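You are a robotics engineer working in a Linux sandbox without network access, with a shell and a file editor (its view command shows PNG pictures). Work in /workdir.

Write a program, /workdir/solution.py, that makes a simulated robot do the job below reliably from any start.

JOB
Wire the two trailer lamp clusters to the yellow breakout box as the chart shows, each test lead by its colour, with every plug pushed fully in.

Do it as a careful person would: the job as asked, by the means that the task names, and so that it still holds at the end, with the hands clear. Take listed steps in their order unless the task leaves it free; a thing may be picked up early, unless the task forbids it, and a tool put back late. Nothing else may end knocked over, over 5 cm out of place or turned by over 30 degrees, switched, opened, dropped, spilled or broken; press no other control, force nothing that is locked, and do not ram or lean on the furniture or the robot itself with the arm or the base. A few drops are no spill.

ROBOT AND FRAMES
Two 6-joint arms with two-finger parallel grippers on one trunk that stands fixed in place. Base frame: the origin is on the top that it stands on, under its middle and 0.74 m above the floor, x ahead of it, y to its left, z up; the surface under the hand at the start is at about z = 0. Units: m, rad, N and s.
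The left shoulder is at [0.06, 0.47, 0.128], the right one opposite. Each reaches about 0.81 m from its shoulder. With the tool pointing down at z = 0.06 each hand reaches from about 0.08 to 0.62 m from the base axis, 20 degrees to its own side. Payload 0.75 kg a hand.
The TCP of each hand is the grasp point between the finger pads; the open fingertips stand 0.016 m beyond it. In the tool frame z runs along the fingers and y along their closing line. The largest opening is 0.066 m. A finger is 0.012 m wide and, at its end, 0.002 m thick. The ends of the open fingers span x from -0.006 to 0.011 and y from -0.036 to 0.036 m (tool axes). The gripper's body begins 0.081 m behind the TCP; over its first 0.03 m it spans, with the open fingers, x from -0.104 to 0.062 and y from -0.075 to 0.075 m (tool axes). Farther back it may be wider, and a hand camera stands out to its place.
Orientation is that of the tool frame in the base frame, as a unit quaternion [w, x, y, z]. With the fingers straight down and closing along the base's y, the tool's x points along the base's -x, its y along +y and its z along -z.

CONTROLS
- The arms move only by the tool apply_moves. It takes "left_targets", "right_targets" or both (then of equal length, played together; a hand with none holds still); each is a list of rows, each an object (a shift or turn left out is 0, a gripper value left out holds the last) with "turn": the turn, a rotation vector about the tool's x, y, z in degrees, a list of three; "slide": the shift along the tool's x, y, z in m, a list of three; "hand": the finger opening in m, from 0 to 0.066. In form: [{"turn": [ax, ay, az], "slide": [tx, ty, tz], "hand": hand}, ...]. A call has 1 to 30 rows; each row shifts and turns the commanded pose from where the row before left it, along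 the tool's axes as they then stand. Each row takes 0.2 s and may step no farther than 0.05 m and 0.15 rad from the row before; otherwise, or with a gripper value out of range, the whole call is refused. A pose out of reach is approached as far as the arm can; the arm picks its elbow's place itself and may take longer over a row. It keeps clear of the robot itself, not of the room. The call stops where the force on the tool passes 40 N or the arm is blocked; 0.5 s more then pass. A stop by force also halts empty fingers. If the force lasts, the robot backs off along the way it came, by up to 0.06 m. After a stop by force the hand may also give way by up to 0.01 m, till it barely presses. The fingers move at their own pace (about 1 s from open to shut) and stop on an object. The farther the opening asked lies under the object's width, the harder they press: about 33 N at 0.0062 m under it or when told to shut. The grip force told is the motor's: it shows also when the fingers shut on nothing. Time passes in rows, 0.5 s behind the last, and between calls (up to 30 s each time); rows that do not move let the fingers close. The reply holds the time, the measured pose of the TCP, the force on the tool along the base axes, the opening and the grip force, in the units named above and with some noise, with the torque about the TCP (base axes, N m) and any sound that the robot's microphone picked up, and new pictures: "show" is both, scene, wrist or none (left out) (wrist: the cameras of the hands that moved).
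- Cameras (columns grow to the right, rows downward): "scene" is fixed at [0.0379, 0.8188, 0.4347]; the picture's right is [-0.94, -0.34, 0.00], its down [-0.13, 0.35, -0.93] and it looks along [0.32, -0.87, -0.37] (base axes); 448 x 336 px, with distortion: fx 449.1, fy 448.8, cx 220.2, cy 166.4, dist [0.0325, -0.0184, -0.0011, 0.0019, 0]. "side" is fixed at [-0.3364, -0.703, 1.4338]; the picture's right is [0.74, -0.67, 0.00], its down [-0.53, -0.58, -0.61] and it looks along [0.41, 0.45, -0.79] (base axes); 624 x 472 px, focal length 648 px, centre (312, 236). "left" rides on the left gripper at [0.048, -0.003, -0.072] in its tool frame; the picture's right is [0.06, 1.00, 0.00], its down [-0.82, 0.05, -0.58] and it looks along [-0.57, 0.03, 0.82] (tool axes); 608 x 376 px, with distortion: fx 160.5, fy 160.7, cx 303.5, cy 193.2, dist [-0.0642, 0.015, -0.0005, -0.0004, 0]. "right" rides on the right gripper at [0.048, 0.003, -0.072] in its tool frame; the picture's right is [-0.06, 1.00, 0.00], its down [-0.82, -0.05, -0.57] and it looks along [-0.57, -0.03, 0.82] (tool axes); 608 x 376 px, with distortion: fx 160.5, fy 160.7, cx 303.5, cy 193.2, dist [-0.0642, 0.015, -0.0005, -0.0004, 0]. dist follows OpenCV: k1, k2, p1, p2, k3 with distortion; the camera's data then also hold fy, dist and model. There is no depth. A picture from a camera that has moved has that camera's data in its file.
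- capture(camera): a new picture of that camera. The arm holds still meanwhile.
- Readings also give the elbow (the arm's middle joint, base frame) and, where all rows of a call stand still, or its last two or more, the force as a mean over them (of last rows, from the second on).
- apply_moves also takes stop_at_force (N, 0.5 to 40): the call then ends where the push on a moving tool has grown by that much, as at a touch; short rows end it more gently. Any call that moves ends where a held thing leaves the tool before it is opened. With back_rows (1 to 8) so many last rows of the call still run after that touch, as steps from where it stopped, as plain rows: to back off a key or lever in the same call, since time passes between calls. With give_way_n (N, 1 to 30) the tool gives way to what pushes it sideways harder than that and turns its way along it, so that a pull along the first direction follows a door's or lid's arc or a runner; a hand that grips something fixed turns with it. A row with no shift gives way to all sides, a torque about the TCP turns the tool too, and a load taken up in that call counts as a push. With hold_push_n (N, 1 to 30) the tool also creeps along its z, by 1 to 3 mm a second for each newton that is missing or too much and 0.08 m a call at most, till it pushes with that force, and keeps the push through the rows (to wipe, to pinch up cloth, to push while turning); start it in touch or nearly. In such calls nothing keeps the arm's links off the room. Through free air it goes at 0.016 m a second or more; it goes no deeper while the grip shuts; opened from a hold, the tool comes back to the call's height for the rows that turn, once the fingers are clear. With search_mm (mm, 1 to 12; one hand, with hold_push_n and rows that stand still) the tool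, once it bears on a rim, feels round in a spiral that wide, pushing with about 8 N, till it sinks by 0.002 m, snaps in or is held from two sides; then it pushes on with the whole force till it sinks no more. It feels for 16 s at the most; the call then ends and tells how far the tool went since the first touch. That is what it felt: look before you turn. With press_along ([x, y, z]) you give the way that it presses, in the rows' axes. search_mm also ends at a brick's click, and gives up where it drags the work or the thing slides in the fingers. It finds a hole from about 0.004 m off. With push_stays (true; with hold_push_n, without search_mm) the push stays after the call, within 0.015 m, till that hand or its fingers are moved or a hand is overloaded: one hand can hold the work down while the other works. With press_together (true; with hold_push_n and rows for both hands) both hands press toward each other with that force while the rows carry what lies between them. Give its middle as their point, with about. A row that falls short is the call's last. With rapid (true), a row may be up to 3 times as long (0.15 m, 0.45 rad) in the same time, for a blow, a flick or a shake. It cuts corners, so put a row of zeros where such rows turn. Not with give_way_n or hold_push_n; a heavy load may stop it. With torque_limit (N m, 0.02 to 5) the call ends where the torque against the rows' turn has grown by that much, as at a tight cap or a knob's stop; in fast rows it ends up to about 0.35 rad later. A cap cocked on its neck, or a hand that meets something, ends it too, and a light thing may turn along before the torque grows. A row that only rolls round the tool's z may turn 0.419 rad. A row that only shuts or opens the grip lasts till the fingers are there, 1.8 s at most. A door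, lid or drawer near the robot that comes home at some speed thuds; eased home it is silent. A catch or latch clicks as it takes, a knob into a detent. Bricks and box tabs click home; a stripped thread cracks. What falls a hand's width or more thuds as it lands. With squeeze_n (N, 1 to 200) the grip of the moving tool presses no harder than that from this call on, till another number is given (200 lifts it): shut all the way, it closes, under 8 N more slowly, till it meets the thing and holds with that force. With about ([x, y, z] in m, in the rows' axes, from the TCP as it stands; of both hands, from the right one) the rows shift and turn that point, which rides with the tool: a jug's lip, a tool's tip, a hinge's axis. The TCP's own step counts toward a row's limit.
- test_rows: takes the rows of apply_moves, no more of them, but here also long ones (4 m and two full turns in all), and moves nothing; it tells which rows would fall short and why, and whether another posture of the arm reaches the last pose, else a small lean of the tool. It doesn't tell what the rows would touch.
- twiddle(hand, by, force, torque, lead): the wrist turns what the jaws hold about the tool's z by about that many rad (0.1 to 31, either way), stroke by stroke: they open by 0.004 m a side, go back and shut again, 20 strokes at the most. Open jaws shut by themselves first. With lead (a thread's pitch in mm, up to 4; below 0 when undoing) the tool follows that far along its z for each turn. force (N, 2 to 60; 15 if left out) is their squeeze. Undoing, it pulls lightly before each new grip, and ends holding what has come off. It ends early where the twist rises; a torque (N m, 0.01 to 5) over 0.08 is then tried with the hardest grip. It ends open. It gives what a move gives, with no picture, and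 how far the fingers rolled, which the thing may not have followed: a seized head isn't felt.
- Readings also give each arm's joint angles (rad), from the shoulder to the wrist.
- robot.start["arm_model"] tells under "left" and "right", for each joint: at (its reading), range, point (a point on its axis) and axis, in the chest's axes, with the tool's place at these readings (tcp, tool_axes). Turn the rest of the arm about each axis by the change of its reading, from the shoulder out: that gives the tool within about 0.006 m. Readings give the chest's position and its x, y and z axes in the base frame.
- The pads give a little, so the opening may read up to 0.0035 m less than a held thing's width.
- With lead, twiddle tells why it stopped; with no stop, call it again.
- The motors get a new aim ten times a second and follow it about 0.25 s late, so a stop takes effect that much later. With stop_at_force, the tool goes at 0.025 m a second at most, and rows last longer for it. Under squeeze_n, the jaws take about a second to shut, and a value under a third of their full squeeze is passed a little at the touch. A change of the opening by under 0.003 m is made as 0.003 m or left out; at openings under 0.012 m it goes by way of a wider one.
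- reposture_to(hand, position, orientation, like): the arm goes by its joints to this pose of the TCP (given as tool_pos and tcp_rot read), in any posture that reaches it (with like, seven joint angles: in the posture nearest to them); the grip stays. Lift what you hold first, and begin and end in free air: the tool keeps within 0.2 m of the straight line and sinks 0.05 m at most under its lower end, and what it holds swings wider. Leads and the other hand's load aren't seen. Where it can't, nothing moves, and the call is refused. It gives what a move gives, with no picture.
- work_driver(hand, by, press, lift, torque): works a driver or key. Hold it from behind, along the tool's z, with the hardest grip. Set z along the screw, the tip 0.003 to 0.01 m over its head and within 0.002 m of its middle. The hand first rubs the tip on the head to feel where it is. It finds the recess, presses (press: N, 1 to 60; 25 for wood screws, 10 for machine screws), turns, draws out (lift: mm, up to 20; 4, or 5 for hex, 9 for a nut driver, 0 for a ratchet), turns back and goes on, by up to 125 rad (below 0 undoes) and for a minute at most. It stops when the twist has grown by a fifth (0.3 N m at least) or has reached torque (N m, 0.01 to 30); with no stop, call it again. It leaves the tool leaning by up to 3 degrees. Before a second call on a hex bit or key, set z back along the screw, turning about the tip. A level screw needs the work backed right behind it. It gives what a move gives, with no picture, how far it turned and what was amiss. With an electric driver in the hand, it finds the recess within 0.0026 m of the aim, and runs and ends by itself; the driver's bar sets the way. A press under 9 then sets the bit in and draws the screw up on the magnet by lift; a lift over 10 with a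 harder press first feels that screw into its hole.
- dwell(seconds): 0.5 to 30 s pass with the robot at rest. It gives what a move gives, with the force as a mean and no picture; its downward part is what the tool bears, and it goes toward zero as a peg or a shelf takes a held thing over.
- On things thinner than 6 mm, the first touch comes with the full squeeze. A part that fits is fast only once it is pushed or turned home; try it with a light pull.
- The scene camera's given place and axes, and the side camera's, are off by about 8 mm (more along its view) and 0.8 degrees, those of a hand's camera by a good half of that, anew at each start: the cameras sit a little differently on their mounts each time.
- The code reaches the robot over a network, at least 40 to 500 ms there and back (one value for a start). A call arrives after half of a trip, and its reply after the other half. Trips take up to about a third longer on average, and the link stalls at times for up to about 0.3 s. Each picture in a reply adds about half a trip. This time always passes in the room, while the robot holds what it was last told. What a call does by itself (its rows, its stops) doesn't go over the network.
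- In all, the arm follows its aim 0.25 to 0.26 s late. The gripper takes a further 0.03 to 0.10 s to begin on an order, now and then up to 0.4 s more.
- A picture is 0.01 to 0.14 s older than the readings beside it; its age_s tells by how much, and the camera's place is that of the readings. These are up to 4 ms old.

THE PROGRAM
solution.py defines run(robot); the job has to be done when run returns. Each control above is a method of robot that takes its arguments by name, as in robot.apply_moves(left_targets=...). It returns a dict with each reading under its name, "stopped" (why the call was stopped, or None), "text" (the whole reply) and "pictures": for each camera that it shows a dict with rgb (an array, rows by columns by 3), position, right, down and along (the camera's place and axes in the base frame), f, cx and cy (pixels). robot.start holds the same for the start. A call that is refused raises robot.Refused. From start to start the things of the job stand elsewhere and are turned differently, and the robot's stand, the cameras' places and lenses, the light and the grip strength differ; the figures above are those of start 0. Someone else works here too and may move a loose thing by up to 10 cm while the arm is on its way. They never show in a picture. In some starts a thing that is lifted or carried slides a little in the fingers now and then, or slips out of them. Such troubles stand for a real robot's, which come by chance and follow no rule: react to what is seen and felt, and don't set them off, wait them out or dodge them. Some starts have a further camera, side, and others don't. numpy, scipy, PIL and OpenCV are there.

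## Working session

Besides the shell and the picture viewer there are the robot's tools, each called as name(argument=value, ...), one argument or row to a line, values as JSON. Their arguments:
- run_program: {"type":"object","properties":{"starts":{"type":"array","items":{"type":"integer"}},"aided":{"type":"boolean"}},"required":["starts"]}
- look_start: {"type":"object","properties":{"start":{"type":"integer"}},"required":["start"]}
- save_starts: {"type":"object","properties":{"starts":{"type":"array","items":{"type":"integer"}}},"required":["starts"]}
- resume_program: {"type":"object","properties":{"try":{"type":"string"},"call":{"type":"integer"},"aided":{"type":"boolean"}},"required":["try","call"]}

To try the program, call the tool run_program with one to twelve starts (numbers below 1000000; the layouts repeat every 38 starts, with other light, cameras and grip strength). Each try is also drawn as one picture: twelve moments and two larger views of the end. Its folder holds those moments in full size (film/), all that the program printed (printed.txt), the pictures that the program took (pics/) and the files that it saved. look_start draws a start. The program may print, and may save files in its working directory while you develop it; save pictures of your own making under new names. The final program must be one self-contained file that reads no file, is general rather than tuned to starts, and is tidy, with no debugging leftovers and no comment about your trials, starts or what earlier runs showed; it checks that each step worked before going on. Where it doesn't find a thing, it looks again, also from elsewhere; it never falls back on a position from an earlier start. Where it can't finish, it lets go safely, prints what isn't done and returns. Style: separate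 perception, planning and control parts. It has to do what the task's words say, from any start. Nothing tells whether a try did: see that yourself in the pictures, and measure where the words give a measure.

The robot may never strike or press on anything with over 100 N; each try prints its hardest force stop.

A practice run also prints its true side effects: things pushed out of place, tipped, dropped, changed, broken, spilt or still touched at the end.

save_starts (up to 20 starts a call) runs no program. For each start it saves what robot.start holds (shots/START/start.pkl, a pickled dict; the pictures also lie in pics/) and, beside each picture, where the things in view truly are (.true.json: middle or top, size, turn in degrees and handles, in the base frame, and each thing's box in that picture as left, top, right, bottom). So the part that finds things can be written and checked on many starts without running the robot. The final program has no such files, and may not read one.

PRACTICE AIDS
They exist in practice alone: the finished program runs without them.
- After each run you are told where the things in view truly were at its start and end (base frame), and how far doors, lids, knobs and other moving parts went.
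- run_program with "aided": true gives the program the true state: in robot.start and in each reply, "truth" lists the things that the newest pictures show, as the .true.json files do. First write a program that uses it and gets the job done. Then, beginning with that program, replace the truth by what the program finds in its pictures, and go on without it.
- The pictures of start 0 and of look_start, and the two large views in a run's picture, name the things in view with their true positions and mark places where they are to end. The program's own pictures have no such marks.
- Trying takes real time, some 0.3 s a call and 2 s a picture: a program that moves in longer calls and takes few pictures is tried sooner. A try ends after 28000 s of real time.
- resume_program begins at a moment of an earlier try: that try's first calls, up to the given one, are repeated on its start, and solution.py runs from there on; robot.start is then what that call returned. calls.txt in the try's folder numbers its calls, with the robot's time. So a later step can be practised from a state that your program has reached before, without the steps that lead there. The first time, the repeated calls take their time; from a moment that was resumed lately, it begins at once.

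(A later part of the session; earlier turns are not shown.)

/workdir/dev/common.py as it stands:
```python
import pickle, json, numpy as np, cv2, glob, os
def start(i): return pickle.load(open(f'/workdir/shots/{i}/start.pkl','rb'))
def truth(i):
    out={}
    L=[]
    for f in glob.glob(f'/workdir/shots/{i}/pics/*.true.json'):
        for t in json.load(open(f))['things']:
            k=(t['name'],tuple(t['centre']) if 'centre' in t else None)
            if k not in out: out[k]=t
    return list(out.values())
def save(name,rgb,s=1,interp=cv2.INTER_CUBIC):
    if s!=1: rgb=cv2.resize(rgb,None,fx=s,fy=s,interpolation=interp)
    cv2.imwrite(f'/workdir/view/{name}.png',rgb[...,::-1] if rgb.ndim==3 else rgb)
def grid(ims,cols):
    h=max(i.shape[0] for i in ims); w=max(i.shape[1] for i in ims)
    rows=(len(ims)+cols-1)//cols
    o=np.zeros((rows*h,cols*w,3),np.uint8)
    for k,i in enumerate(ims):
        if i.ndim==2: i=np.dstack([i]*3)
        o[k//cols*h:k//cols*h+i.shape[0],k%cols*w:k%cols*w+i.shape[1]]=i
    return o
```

View /workdir/view/side0.png

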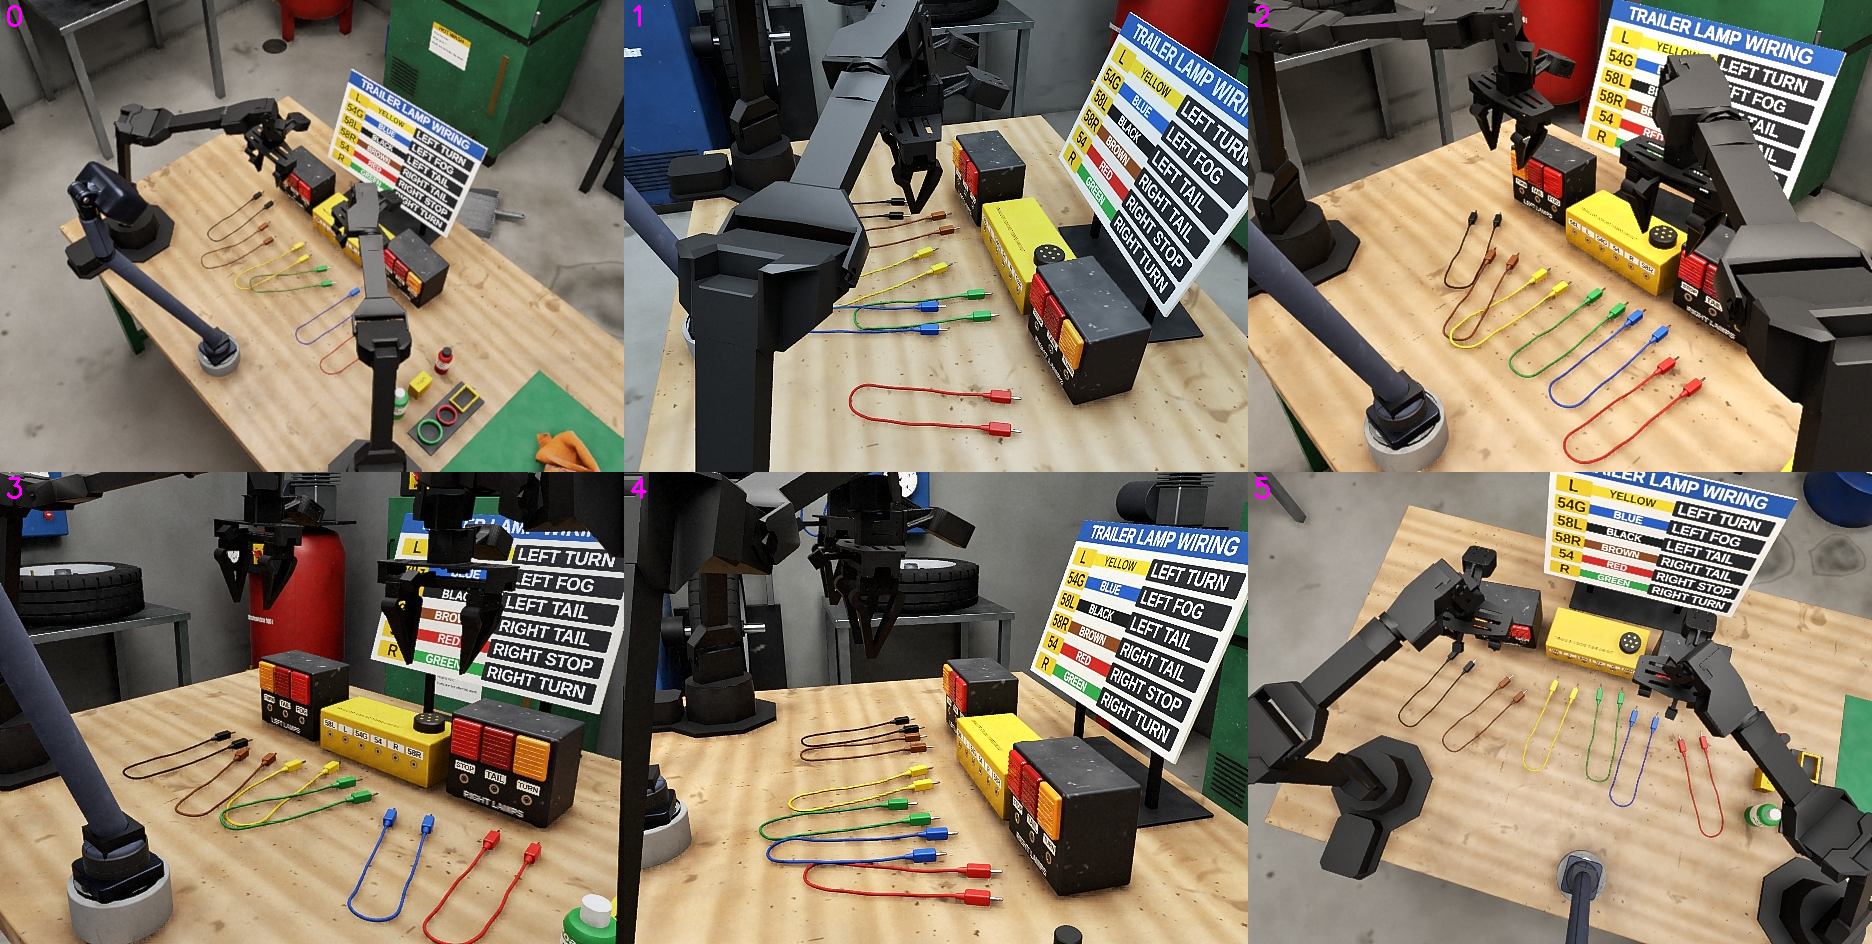

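View /workdir/view/scene0.png

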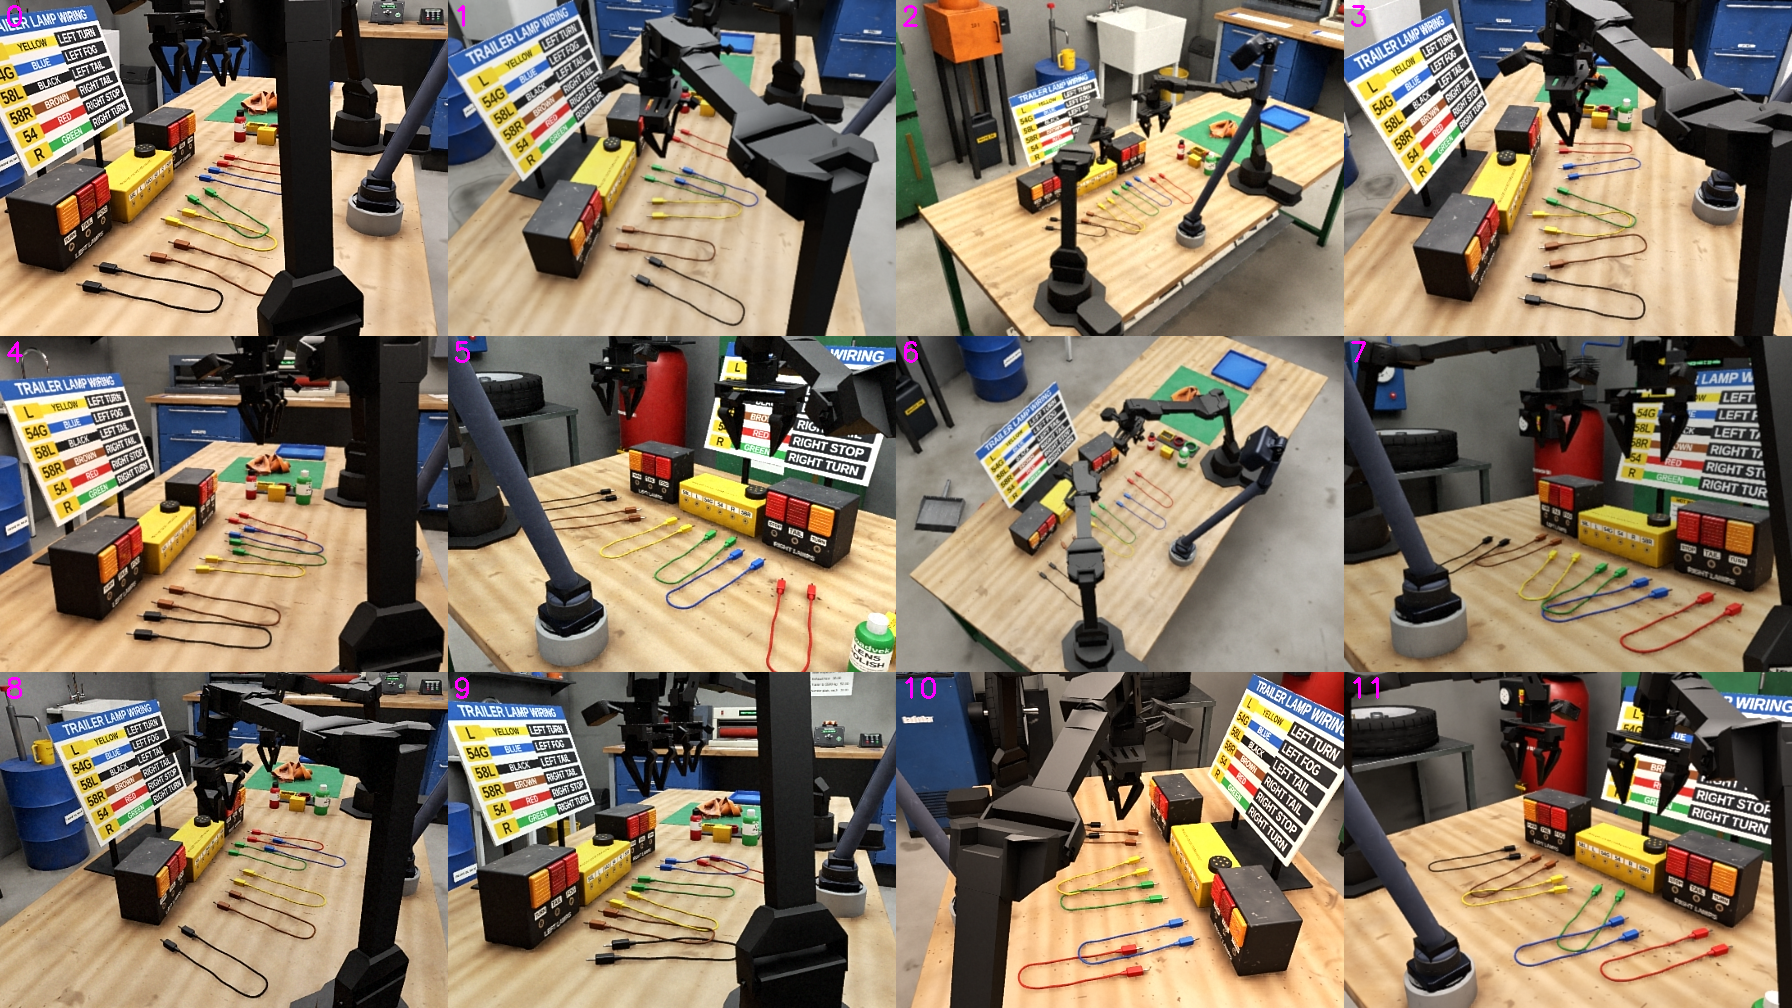

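View /workdir/view/scene1.png

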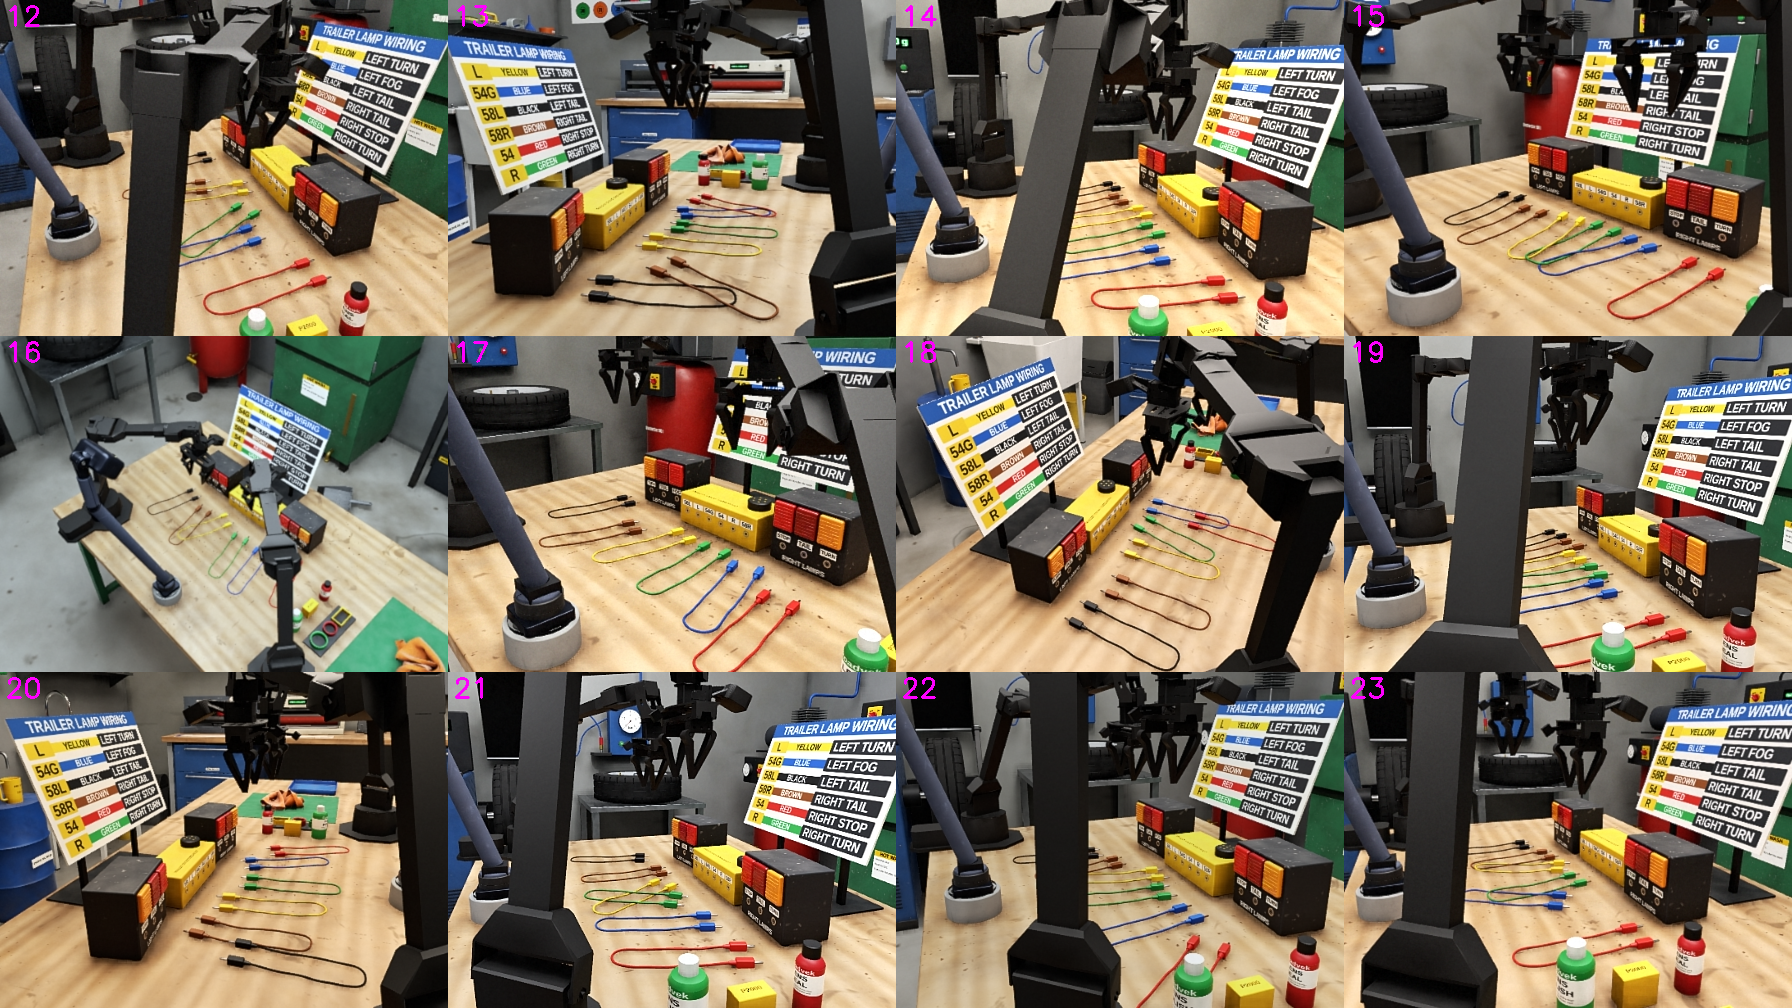

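View /workdir/view/scene2.png

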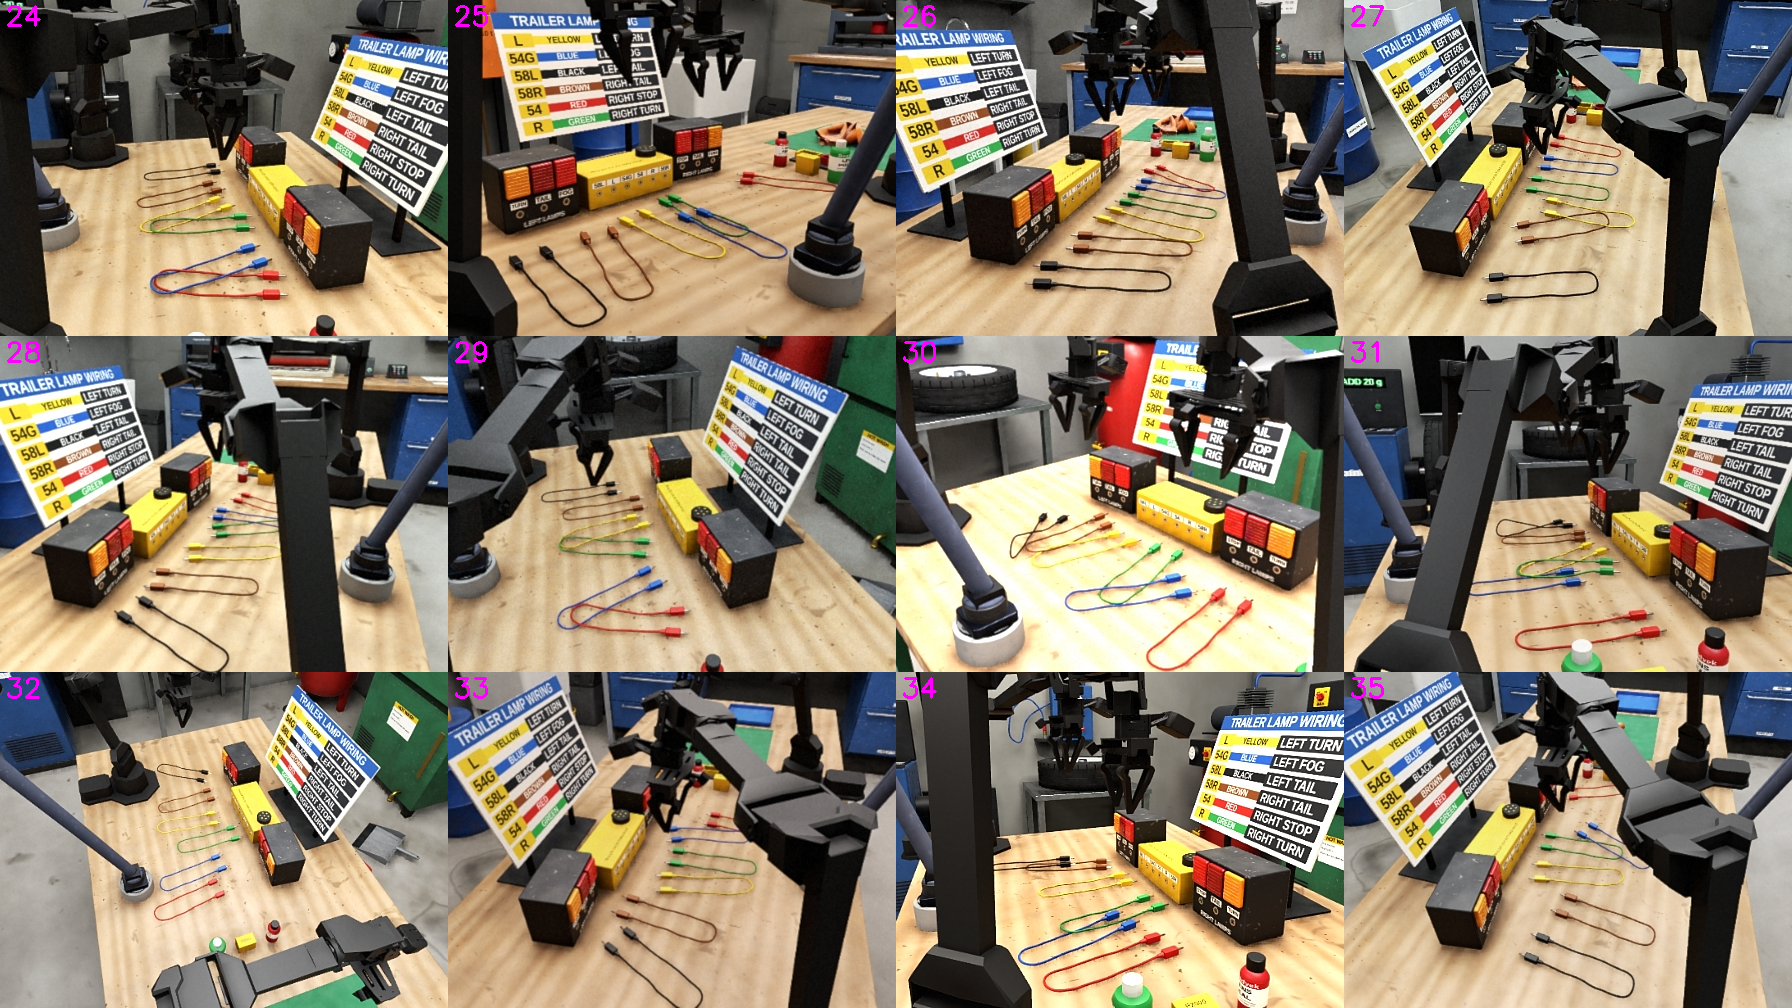

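```bash
cd /workdir/dev; python3 -c "
from common import *
A=[]
for i in range(38):
    T=truth(i)
    row=[]
    for t in T:
        if 'plug' in t['name']:
            A.append((t['name'],*t['centre'],t['yaw'],t['tilt']))
            row.append((t['centre'][1],f\"{t['name'][:3]}({t['centre'][0]:.2f},{t['centre'][1]:.2f},{t['yaw']+90:.0f})\"))
    if i%3==0: print(i,' '.join(r[1] for r in sorted(row,reverse=True)))
for n in sorted(set(a[0] for a in A)):
    X=np.array([a[1:] for a in A if a[0]==n]); print(n,len(X),X.min(0),X.max(0))
"

```

```text
0 bla(0.40,0.35,3) bla(0.41,0.30,3) bro(0.34,0.25,3) bro(0.32,0.20,-4) yel(0.37,0.13,-8) yel(0.35,0.09,-7) blu(0.38,-0.08,-5) blu(0.38,-0.13,-5) red(0.37,-0.18,-3) red(0.37,-0.23,-3)
3 bla(0.36,0.32,-1) bla(0.36,0.27,-1) bro(0.34,0.23,22) bro(0.35,0.18,22) yel(0.36,0.13,-2) yel(0.40,0.09,9) blu(0.34,-0.08,25) blu(0.37,-0.12,25) red(0.39,-0.20,10) red(0.40,-0.25,10)
6 bla(0.37,0.36,-4) bla(0.37,0.32,-4) bro(0.39,0.22,-25) bro(0.36,0.18,-25) yel(0.35,0.14,2) yel(0.36,0.09,2) blu(0.32,-0.05,-2) blu(0.32,-0.10,-2) red(0.35,-0.17,-8) red(0.34,-0.22,-8)
9 bla(0.33,0.32,25) bla(0.33,0.28,31) bro(0.39,0.23,0) bro(0.39,0.17,-4) yel(0.40,0.13,-12) yel(0.39,0.09,-18) blu(0.38,-0.09,5) blu(0.38,-0.14,5) red(0.30,-0.16,-26) red(0.28,-0.20,-26)
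12 bla(0.38,0.33,0) bla(0.38,0.28,0) bro(0.32,0.15,-12) yel(0.41,0.11,-9) bro(0.31,0.10,-12) yel(0.40,0.06,-9) blu(0.34,-0.09,9) blu(0.34,-0.13,5) red(0.40,-0.22,2) red(0.40,-0.27,2)
15 bla(0.37,0.32,12) bla(0.38,0.27,12) bro(0.34,0.20,8) bro(0.35,0.15,8) yel(0.37,0.11,17) yel(0.38,0.06,20) blu(0.38,-0.07,-14) blu(0.38,-0.11,-18) red(0.38,-0.19,-5) red(0.38,-0.24,-5)
18 bla(0.38,0.40,-5) bla(0.38,0.35,-5) bro(0.35,0.30,-1) bro(0.35,0.25,-1) yel(0.37,0.17,0) yel(0.37,0.12,0) red(0.27,-0.00,-4) blu(0.39,-0.02,3) red(0.27,-0.05,-4) blu(0.39,-0.07,3)
21 bla(0.37,0.31,-17) bla(0.35,0.27,-17) bro(0.38,0.18,-1) bro(0.38,0.13,-1) yel(0.34,0.07,32) yel(0.36,0.03,30) blu(0.37,-0.14,-16) blu(0.36,-0.19,-16) red(0.38,-0.27,-17) red(0.36,-0.32,-17)
24 bla(0.40,0.30,2) bla(0.40,0.25,2) bro(0.36,0.18,14) bro(0.38,0.13,14) yel(0.36,0.08,19) yel(0.38,0.04,17) blu(0.38,-0.14,11) blu(0.38,-0.19,15) red(0.39,-0.23,-17) red(0.37,-0.28,-13)
27 bla(0.37,0.36,18) bla(0.39,0.32,18) bro(0.36,0.20,22) bro(0.38,0.16,28) yel(0.33,0.11,-3) yel(0.34,0.06,-4) blu(0.39,-0.08,4) blu(0.40,-0.13,4) red(0.40,-0.21,-7) red(0.39,-0.26,-7)
30 bla(0.29,0.31,12) bla(0.32,0.27,105) bro(0.39,0.22,-1) bro(0.37,0.17,-1) yel(0.36,0.13,-19) yel(0.36,0.08,-15) blu(0.33,-0.07,-21) blu(0.31,-0.11,-25) red(0.35,-0.15,5) red(0.36,-0.20,5)
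33 bla(0.40,0.31,-25) bla(0.38,0.26,-25) bro(0.41,0.22,-5) bro(0.40,0.17,-5) yel(0.34,0.13,15) yel(0.35,0.08,15) blu(0.37,-0.07,28) blu(0.39,-0.11,28) red(0.29,-0.16,0) red(0.29,-0.21,0)
36 bro(0.39,0.23,-8) bla(0.31,0.20,6) bro(0.38,0.18,-8) bla(0.31,0.15,2) yel(0.40,0.11,-10) yel(0.39,0.06,-10) blu(0.36,-0.05,14) blu(0.38,-0.12,12) red(0.41,-0.18,-36) red(0.37,-0.22,-37)
black plug 76 [ 2.73e-01  1.48e-01  7.00e-03 -1.27e+02  8.90e+01] [4.26e-01 4.43e-01 7.00e-03 1.50e+01 9.00e+01]
blue plug 76 [ 2.67e-01 -2.27e-01  7.00e-03 -1.19e+02  8.80e+01] [ 3.98e-01  3.00e-02  7.00e-03 -6.20e+01  9.00e+01]
brown plug 76 [ 3.06e-01  9.50e-02  7.00e-03 -1.20e+02  8.90e+01] [ 4.07e-01  3.40e-01  7.00e-03 -6.10e+01  9.00e+01]
red plug 76 [ 2.29e-01 -3.53e-01  7.00e-03 -1.27e+02  8.90e+01] [ 4.27e-01 -2.00e-03  7.00e-03 -5.00e+01  9.00e+01]
yellow plug 76 [ 3.06e-01 -1.80e-02  7.00e-03 -1.21e+02  9.00e+01] [ 4.09e-01  2.21e-01  7.00e-03 -5.80e+01  9.00e+01]
```

```bash
cd /workdir; cat > dev/base.py <<'E'
import numpy as np, cv2, pickle, time, os
from scipy.spatial.transform import Rotation as Rot
LOG=[]
def qR(q): return Rot.from_quat([q[1],q[2],q[3],q[0]]).as_matrix()
def toolR(pitch,yaw=0.):
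    R0=np.array([[-1,0,0],[0,1,0],[0,0,-1.]])
    return Rot.from_euler('z',yaw,degrees=True).as_matrix()@Rot.from_euler('y',-pitch,degrees=True).as_matrix()@R0
class Rig:
    def __init__(s,robot):
        s.r=robot; s.last=robot.start; LOG.append(('start',None,robot.start))
        s.cmd={h:s.pose(h) for h in ('left','right')}
    def pose(s,h): return np.array(s.last[h+'_tool_pos']),qR(s.last[h+'_tcp_rot'])
    def call(s,name,**kw):
        t=time.time(); r=getattr(s.r,name)(**kw)
        if 'left_tool_pos' in r: s.last=r
        LOG.append((name,kw,r,{h:(c[0].copy(),c[1].copy()) for h,c in s.cmd.items()},time.time()-t)); return r
    def rows(s,h,p,R,n,hand=None):
        p0,R0=s.cmd[h]; rv=Rot.from_matrix(R0.T@R).as_rotvec()/n; out=[]; Rc=R0
        for i in range(n):
            row={'turn':list(map(float,np.degrees(rv))),'slide':list(map(float,Rc.T@(p-p0)/n))}
            if hand is not None: row['hand']=hand
            out.append(row); Rc=Rc@Rot.from_rotvec(rv).as_matrix()
        return out
    def go(s,goals,step=0.03,hand=None,rest=1,**kw):
        n=1
        for h,(p,R) in goals.items():
            p0,R0=s.cmd[h]
            n=max(n,int(np.ceil(np.linalg.norm(np.array(p)-p0)/step)),int(np.ceil(Rot.from_matrix(R0.T@R).magnitude()/0.12)))
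        a={h+'_targets':s.rows(h,np.array(p),R,n,hand)+[{}]*rest for h,(p,R) in goals.items()}
        for h,(p,R) in goals.items(): s.cmd[h]=(np.array(p,float),R)
        r=s.call('apply_moves',**a,**kw)
        for h in goals:
            p,R=s.pose(h)
            print(len(LOG)-1,h,'t',r['time_s'],'cmd',s.cmd[h][0].round(4),'err mm',((p-s.cmd[h][0])*1e3).round(1),'deg',Rot.from_matrix(R@s.cmd[h][1].T).as_rotvec(degrees=True).round(1),'F',r[h+'_force'],'w',r[h+'_gripper_width'],r['stopped'],'real %.1f'%LOG[-1][4])
        return r
def dump(): pickle.dump(LOG,open('log.pkl','wb'))
E
cat > dev/e1.py <<'E'
def run(robot):
    print(os.getcwd(), os.listdir('.'))
    g=Rig(robot)
    print([t['name'] for t in robot.start.get('truth',[])])
    try:
        r=g.go({'left':([0.27,0.25,0.18],toolR(10)),'right':([0.27,-0.12,0.18],toolR(10))},show='both')
        print(r['text']); print(r.keys()); print([t['name'] for t in r.get('truth',[])])
        g.go({'left':([0.33,0.27,0.10],toolR(20)),'right':([0.33,-0.14,0.10],toolR(20))},show='wrist')
        r=g.go({'left':([0.39,0.27,0.07],toolR(25)),'right':([0.39,-0.14,0.07],toolR(25))},show='wrist',hand=0.066)
        print(r.get('truth'))
        g.go({'left':([0.42,0.27,0.06],toolR(30)),'right':([0.40,-0.14,0.06],toolR(30))},show='wrist',hand=0.0)
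        g.go({'left':([0.39,0.22,0.06],toolR(30,20)),'right':([0.39,-0.18,0.06],toolR(30,20))},show='wrist',hand=0.013)
        g.go({'left':([0.33,0.3,0.12],toolR(20)),'right':([0.38,0.0,0.07],toolR(25))},show='wrist',hand=0.066)
        g.go({'right':([0.39,0.06,0.07],toolR(25))},show='wrist')
        g.go({'right':([0.41,0.06,0.06],toolR(30))},show='both')
        g.go({'left':([0.39,0.2,0.10],toolR(20)),'right':([0.33,-0.15,0.12],toolR(20))},show='wrist')
        g.go({'left':([0.40,0.1,0.07],toolR(25))},show='wrist')
        g.go({'left':([0.40,0.03,0.07],toolR(25))},show='wrist')
        for d in (0.001,0.001,0.001,0.001,0.001,-0.001,-0.001,-0.001,-0.001,-0.001):
            g.go({'left':(g.cmd['left'][0]+[0,d,0],toolR(25))})
        for d in (0.002,0.002,0.002,0.002,-0.002,-0.002,-0.002,-0.002):
            g.go({'left':(g.cmd['left'][0]+[0,0,d],toolR(25))})
        r=g.call('capture',camera='left'); print(r['text'])
    finally: dump()
E
cat dev/base.py dev/e1.py > solution.py
```

```text
(no output)
```

run_program(
  starts=[0],
  aided=true,
)

```text
start 0: the program ran to its end; ended at 37 s after 30 calls; force stops 0; side effects: none; picture: runs/003_start0/film.png
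truly, at the start (base frame, m): yellow test lead middle [0.243, 0.127, 0.003]; yellow plug middle [0.369, 0.127, 0.007], turned -98.0 degrees; yellow plug middle [0.351, 0.086, 0.007], turned -97.0 degrees; blue test lead middle [0.259, -0.098, 0.003]; blue plug middle [0.38, -0.084, 0.007], turned -95.0 degrees; blue plug middle [0.375, -0.134, 0.007], turned -95.0 degrees; black test lead middle [0.286, 0.318, 0.003]; black plug middle [0.403, 0.349, 0.007], turned -87.0 degrees; black plug middle [0.405, 0.299, 0.007], turned -87.0 degrees; brown test lead middle [0.214, 0.238, 0.003]; brown plug middle [0.341, 0.246, 0.007], turned -87.0 degrees; brown plug middle [0.319, 0.197, 0.007], turned -94.0 degrees; red test lead middle [0.249, -0.199, 0.003]; red plug middle [0.369, -0.18, 0.007], turned -93.0 degrees; red plug middle [0.366, -0.23, 0.007], turned -93.0 degrees; green test lead middle [0.255, 0.07, 0.003]
truly, at the end (base frame, m): yellow test lead middle [0.243, 0.127, 0.003]; yellow plug middle [0.369, 0.127, 0.007], turned -98.0 degrees; yellow plug middle [0.351, 0.086, 0.007], turned -97.0 degrees; blue test lead middle [0.259, -0.098, 0.003]; blue plug middle [0.38, -0.084, 0.007], turned -95.0 degrees; blue plug middle [0.375, -0.134, 0.007], turned -95.0 degrees; black test lead middle [0.286, 0.318, 0.003]; black plug middle [0.403, 0.349, 0.007], turned -87.0 degrees; black plug middle [0.405, 0.299, 0.007], turned -87.0 degrees; brown test lead middle [0.214, 0.238, 0.003]; brown plug middle [0.341, 0.246, 0.007], turned -87.0 degrees; brown plug middle [0.319, 0.197, 0.007], turned -94.0 degrees; red test lead middle [0.249, -0.199, 0.003]; red plug middle [0.369, -0.18, 0.007], turned -93.0 degrees; red plug middle [0.366, -0.23, 0.007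], turned -93.0 degrees; green test lead middle [0.255, 0.07, 0.003]
l 2.4
10 left t 17.2 cmd [0.4  0.1  0.07] err mm [-1.2  0.7  2. ] deg [-0.2  0.2 -0.2] F [-7.0, 9.7, -0.1] w 0.0658 None real 1.5
11 left t 18.7 cmd [0.4  0.03 0.07] err mm [0.3 0.9 0.9] deg [ 0.   0.  -0.1] F [-7.4, 13.3, -2.7] w 0.0658 None real 1.5
12 left t 19.7 cmd [0.4   0.031 0.07 ] err mm [ 0.4 -0.2  0.9] deg [ 0.   0.  -0.1] F [-6.6, 12.9, -0.1] w 0.0658 None real 0.7
13 left t 20.8 cmd [0.4   0.032 0.07 ] err mm [ 0.4 -1.3  0.9] deg [ 0.   0.  -0.1] F [0.5, 0.4, 0.8] w 0.0658 None real 0.6
14 left t 21.8 cmd [0.4   0.033 0.07 ] err mm [ 0.5 -1.8  0.3] deg [ 0.1  0.2 -0.1] F [1.9, -5.6, 2.4] w 0.0658 None real 0.6
15 left t 22.8 cmd [0.4   0.034 0.07 ] err mm [-0.3 -1.8 -1.2] deg [ 0.2  0.2 -0.1] F [3.1, -6.9, 1.4] w 0.0658 None real 0.6
16 left t 23.8 cmd [0.4   0.035 0.07 ] err mm [-1.  -1.5 -3.5] deg [ 0.5  0.4 -0.2] F [5.2, -10.0, 1.5] w 0.0658 None real 0.6
17 left t 24.8 cmd [0.4   0.034 0.07 ] err mm [-1.  -0.4 -3.5] deg [ 0.5  0.4 -0.2] F [2.8, -5.8, 0.6] w 0.0658 None real 1.0
18 left t 25.9 cmd [0.4   0.033 0.07 ] err mm [-0.9  0.6 -3.5] deg [ 0.5  0.4 -0.2] F [-0.8, 1.9, -1.9] w 0.0658 None real 0.7
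19 left t 26.9 cmd [0.4   0.032 0.07 ] err mm [-0.1  0.4 -2. ] deg [ 0.3  0.2 -0.2] F [-5.6, 10.2, -2.8] w 0.0658 None real 0.7
20 left t 27.9 cmd [0.4   0.031 0.07 ] err mm [0.5 0.6 0.1] deg [ 0.1  0.  -0.1] F [-7.1, 10.6, -1.4] w 0.0658 None real 0.7
21 left t 29.0 cmd [0.4  0.03 0.07] err mm [1.2 0.4 2.1] deg [-0.1  0.   0.1] F [-7.1, 12.6, 0.2] w 0.0658 None real 0.7
22 left t 30.0 cmd [0.4   0.03  0.072] err mm [0.9 0.9 0.2] deg [0.1 0.  0.1] F [-5.5, 12.0, -0.8] w 0.0658 None real 0.9
23 left t 31.0 cmd [0.4   0.03  0.074] err mm [ 0.8  1.1 -1.4] deg [0.2 0.  0.2] F [-5.7, 10.3, -1.6] w 0.0658 None real 0.7
24 left t 32.0 cmd [0.4   0.03  0.076] err mm [ 0.6  1.8 -3.3] deg [0.3 0.2 0.3] F [-4.3, 9.3, -2.1] w 0.0658 None real 0.6
25 left t 33.1 cmd [0.4   0.03  0.078] err mm [ 0.4  2.3 -5. ] deg [0.5 0.2 0.3] F [-3.4, 7.5, -2.8] w 0.0658 None real 0.7
26 left t 34.1 cmd [0.4   0.03  0.076] err mm [ 0.4  2.2 -2.8] deg [0.5 0.2 0.3] F [-2.7, 5.1, -0.4] w 0.0658 None real 0.7
27 left t 35.2 cmd [0.4   0.03  0.074] err mm [ 0.6  1.4 -1.1] deg [0.3 0.2 0.2] F [-0.1, -0.1, 2.4] w 0.0658 None real 0.9
28 left t 36.2 cmd [0.4   0.03  0.072] err mm [0.7 1.1 0.8] deg [0.2 0.1 0.2] F [-0.3, 1.8, 2.5] w 0.0658 None real 0.7
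29 left t 37.2 cmd [0.4  0.03 0.07] err mm [1.2 0.5 3.2] deg [-0.  -0.1  0.2] F [-0.8, 0.7, 3.1] w 0.0658 None real 0.6
taken
```

```bash
cd /workdir; ls runs/003_start0 runs/003_start0/*/; cut -c1-900 runs/003_start0/printed.txt | head -50; head -5 runs/003_start0/calls.txt | cut -c1-400
```

```text
runs/003_start0:
calls.txt
film
film.png
log.pkl
pics
printed.txt
solution.py

runs/003_start0/film/:
00_0s.png
01_2s.png
02_2s.png
03_8s.png
04_13s.png
05_19s.png
06_19s.png
07_24s.png
08_29s.png
09_34s.png
10_34s.png
11_37s.png

runs/003_start0/pics/:
000_left.json
000_left.png
000_right.json
000_right.png
000_scene.json
000_scene.png
000_side.json
000_side.png
001_left.json
001_left.png
001_right.json
001_right.png
001_scene.json
001_scene.png
002_left.json
002_left.png
002_right.json
002_right.png
003_left.json
003_left.png
003_right.json
003_right.png
004_left.json
004_left.png
004_right.json
004_right.png
005_left.json
005_left.png
005_right.json
005_right.png
007_left.json
007_left.png
007_right.json
007_right.png
008_right.json
008_right.png
009_right.json
009_right.png
009_scene.json
009_scene.png
010_left.json
010_left.png
010_right.json
010_right.png
011_left.json
011_left.png
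012_left.json
012_left.png
035_left.json
035_left.png
/workdir/runs/003_start0 ['.link', 'solution.py', 'printed.txt', 'pics']
['yellow test lead', 'yellow plug', 'yellow plug', 'blue test lead', 'blue plug', 'blue plug', 'black test lead', 'black plug', 'black plug', 'brown test lead', 'brown plug', 'brown plug', 'red test lead', 'red plug', 'red plug', 'green test lead']
1 left t 2.0 cmd [0.27 0.25 0.18] err mm [ 1.6 -0.3 -1.4] deg [ 0.1  0.2 -0.1] F [6.6, -7.8, 2.0] w 0.066 None real 2.2
1 right t 2.0 cmd [ 0.27 -0.12  0.18] err mm [ 1.4  1.9 -3.1] deg [-0.6  0.5  0.2] F [6.8, 12.2, 3.0] w 0.066 None real 2.2
time_s: 2.0
left_tool_pos: [0.2716, 0.2497, 0.1786]
left_tcp_rot: [0.085, 0.001, 0.996, 0.001]
left_force: [6.6, -7.8, 2.0]
left_torque: [0.24, 0.29, 0.05]
left_gripper_width: 0.066
left_finger_force: 0.1
left_joint angles: [0.892, -0.232, 0.0, 1.997, -0.138, 1.274, 0.923]
left_elbow: [0.053, 0.478, 0.4341]
right_tool_pos: [0.2714, -0.1181, 0.1769]
right_tcp_rot: [0.083, -0.002, 0.997, -0.005]
right_force: [6.8, 12.2, 3.0]
right_torque: [-0.2, 0.2, -0.03]
right_gripper_width: 0.066
right_finger_force: 0.1
right_joint angles: [1.103, 0.134, 0.0, 1.581, -0.155, 1.361, 1.126]
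right_elbow: [0.105, -0.381, 0.4171]
left joints allow a turn about the tool's z of: [3.84, -2.094]
right joints allow a turn about the tool's z of: [1.92, -4.189]
chest position: [0.0, -0.0001, 0.1281]
chest axes: [[1.0, 0.0, 0.0], [0.0, 1.0, 0.0], [0.0, 0.0, 1.0]]
dict_keys(['stopped', 'text', 'time_s', 'left_tool_pos', 'left_tcp_rot', 'left_force', 'left_torque', 'left_gripper_width', 'left_finger_force', 'left_joint angles', 'left_elbow', 'right_tool_pos', 'right_tcp_rot', 'right_force', 'right_torque', 'right_gripper_width', 'right_finger_force', 'right_joint angles', 'right_elbow', "left joints allow a turn about the tool's z of", "right joints allow a turn about the tool's z of", 'chest position', 'chest axes', 'truth', 'pictures'])
['yellow test lead', 'yellow plug', 'yellow plug', 'blue test lead', 'blue plug', 'blue plug', 'black test lead', 'black plug', 'black plug', 'brown test lead', 'brown plug', 'brown plug', 'red test lead', 'red plug', 'red plug', 'green test lead']
2 left t 3.8 cmd [0.33 0.27 0.1 ] err mm [ 0.4 -1.1  3.7] deg [-0.4 -0.1  0.1] F [-0.9, 0.2, 5.9] w 0.066 None real 1.8
2 right t 3.8 cmd [ 0.33 -0.14  0.1 ] err mm [-1.   0.6  5.7] deg [ 0.8 -0.   0. ] F [1.1, 1.2, 5.3] w 0.066 None real 1.8
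3 left t 5.3 cmd [0.39 0.27 0.07] err mm [-3.8 -0.6  0.5] deg [ 0.   0.4 -0.1] F [-7.5, 5.1, 1.9] w 0.066 None real 1.7
3 right t 5.3 cmd [ 0.39 -0.14  0.07] err mm [-1.1 -1.1  0.4] deg [0.1 0.2 0. ] F [-5.0, -6.5, 1.5] w 0.066 None real 1.7
[{'name': 'yellow test lead', 'centre': [0.243, 0.127, 0.003], 'corners': [[0.165, 0.123, 0.002], [0.328, 0.089, 0.007], [0.345, 0.131, 0.007], [0.171, 0.158, 0.002]], 'top_z': 0.007}, {'name': 'yellow plug', 'centre': [0.369, 0.127, 0.007], 'size': [0.013, 0.013, 0.052], 'yaw': -98.0, 'tilt': 90, 'foot_top_z': [0.0, 0.013]}, {'name': 'yellow plug', 'centre': [0.351, 0.086, 0.007], 'size': [0.013, 0.013, 0.052], 'yaw': -97.0, 'tilt': 90, 'foot_top_z': [0.0, 0.013]}, {'name': 'blue test lead', 'centre': [0.259, -0.098, 0.003], 'corners': [[0.179, -0.107, 0.002], [0.351, -0.132, 0.007], [0.356, -0.082, 0.007], [0.185, -0.071, 0.002]], 'top_z': 0.007}, {'name': 'blue plug', 'centre': [0.38, -0.084, 0.007], 'size': [0.013, 0.013, 0.052], 'yaw': -95.0, 'tilt': 90, 'foot_top_z': [0.0, 0.013]}, {'name': 'blue plug', 'centre': [0.375, -0.134, 0.007], 'size': [0.013, 0.013, 0.052], 'yaw': -95.0, 
4 left t 6.6 cmd [0.42 0.27 0.06] err mm [-2.4  0.   0.4] deg [-0.3  0.5  0.2] F [-6.5, 4.6, 2.1] w 0.0 None real 1.7
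4 right t 6.6 cmd [ 0.4  -0.14  0.06] err mm [1.8 1.4 5.4] deg [ 0.6 -0.3 -0.2] F [1.3, 2.1, 5.2] w 0.0 None real 1.7
5 left t 8.1 cmd [0.39 0.22 0.06] err mm [-0.8 -0.1  2. ] deg [-0.2 -0.1  0.1] F [-4.6, 7.0, 0.8] w 0.0129 None real 1.7
5 right t 8.1 cmd [ 0.39 -0.18  0.06] err mm [ 0.8  1.  -5.1] deg [-0.4  0.3 -0.3] F [8.4, 10.2, -3.8] w 0.0129 None real 1.7
6 left t 10.4 cmd [0.33 0.3  0.12] err mm [ 0.7 -2.8 -2.2] deg [ 0. -0.  0.] F [7.8, -7.8, -2.5] w 0.0658 None real 2.2
6 right t 10.4 cmd [0.38 0.   0.07] err mm [-0.6 -2.6  1.1] deg [-0.   0.2  0.2] F [-8.1, -16.4, -0.3] w 0.0655 None real 2.2
7 right t 11.9 cmd [0.39 0.06 0.07] err mm [-0.5 -2.   1.6] deg [-0.2  0.  -0.3] F [-11.5, -23.6, -2.3] w 0.0655 None real 1.4
8 right t 13.0 cmd [0.41 0.06 0.06] err mm [-1.4 -0.2  4.6] deg [0.1 0.3 0.1] F [-2.3, -4.8, 1.5] w 0.0655 None real 1.6
9 left t 15.5 cmd [0.39 0.2  0.1 ] err mm [-0.8  1.6  1.1] deg [-0.2 -0.1 -0. ] F [-6.5, 7.7, -0.9] w 0.0658 None real 2.4
9 right t 15.5 cmd [ 0.33 -0.15  0.12] err mm [ 0.1  0.5 -3.9] deg [-0.5  0.1 -0.1] F [7.2, 12.2, 0.1] w 0.0655 None real 2.4
10 left t 17.2 cmd [0.4  0.1  0.07] err mm [-1.2  0.7  2. ] deg [-0.2  0.2 -0.2] F [-7.0, 9.7, -0.1] w 0.0658 None real 1.5
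11 left t 18.7 cmd [0.4  0.03 0.07] err mm [0.3 0.9 0.9] deg [ 0.   0.  -0.1] F [-7.4, 13.3, -2.7] w 0.0658 None real 1.5
12 left t 19.7 cmd [0.4   0.031 0.07 ] err mm [ 0.4 -0.2  0.9] deg [ 0.   0.  -0.1] F [-6.6, 12.9, -0.1] w 0.0658 None real 0.7
13 left t 20.8 cmd [0.4   0.032 0.07 ] err mm [ 0.4 -1.3  0.9] deg [ 0.   0.  -0.1] F [0.5, 0.4, 0.8] w 0.0658 None real 0.6
14 left t 21.8 cmd [0.4   0.033 0.07 ] err mm [ 0.5 -1.8  0.3] deg [ 0.1  0.2 -0.1] F [1.9, -5.6, 2.4] w 0.0658 None real 0.6
15 left t 22.8 cmd [0.4   0.034 0.07 ] err mm [-0.3 -1.8 -1.2] deg [ 0.2  0.2 -0.1] F [3.1, -6.9, 1.4] w 0.0658 None real 0.6
16 left t 23.8 cmd [0.4   0.035 0.07 ] err mm [-1.  -1.5 -3.5] deg [ 0.5  0.4 -0.2] F [5.2, -10.0, 1.5] w 0.0658 None real 0.6
17 left t 24.8 cmd [0.4   0.034 0.07 ] err mm [-1.  -0.4 -3.5] deg [ 0.5  0.4 -0.2] F [2.8, -5.8, 0.6] w 0.0658 None real 1.0
1 2.0 s apply_moves
2 3.8 s apply_moves
3 5.3 s apply_moves
4 6.6 s apply_moves
5 8.1 s apply_moves
```

```bash
cd /workdir/dev; python3 -c "
from common import *
L=pickle.load(open('../runs/003_start0/log.pkl','rb'))
ims=[]
for i,e in enumerate(L):
    for c,p in e[2].get('pictures',{}).items():
        if c in('left','right') and i>0:
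            im=p['rgb'][::-1,::-1].copy(); cv2.putText(im,f'{i}{c}',(5,25),0,0.9,(255,0,255),2); ims.append(im)
save('a',grid(ims[:9],3)); save('b',grid(ims[9:],3))
"
```

```text
(no output)
```

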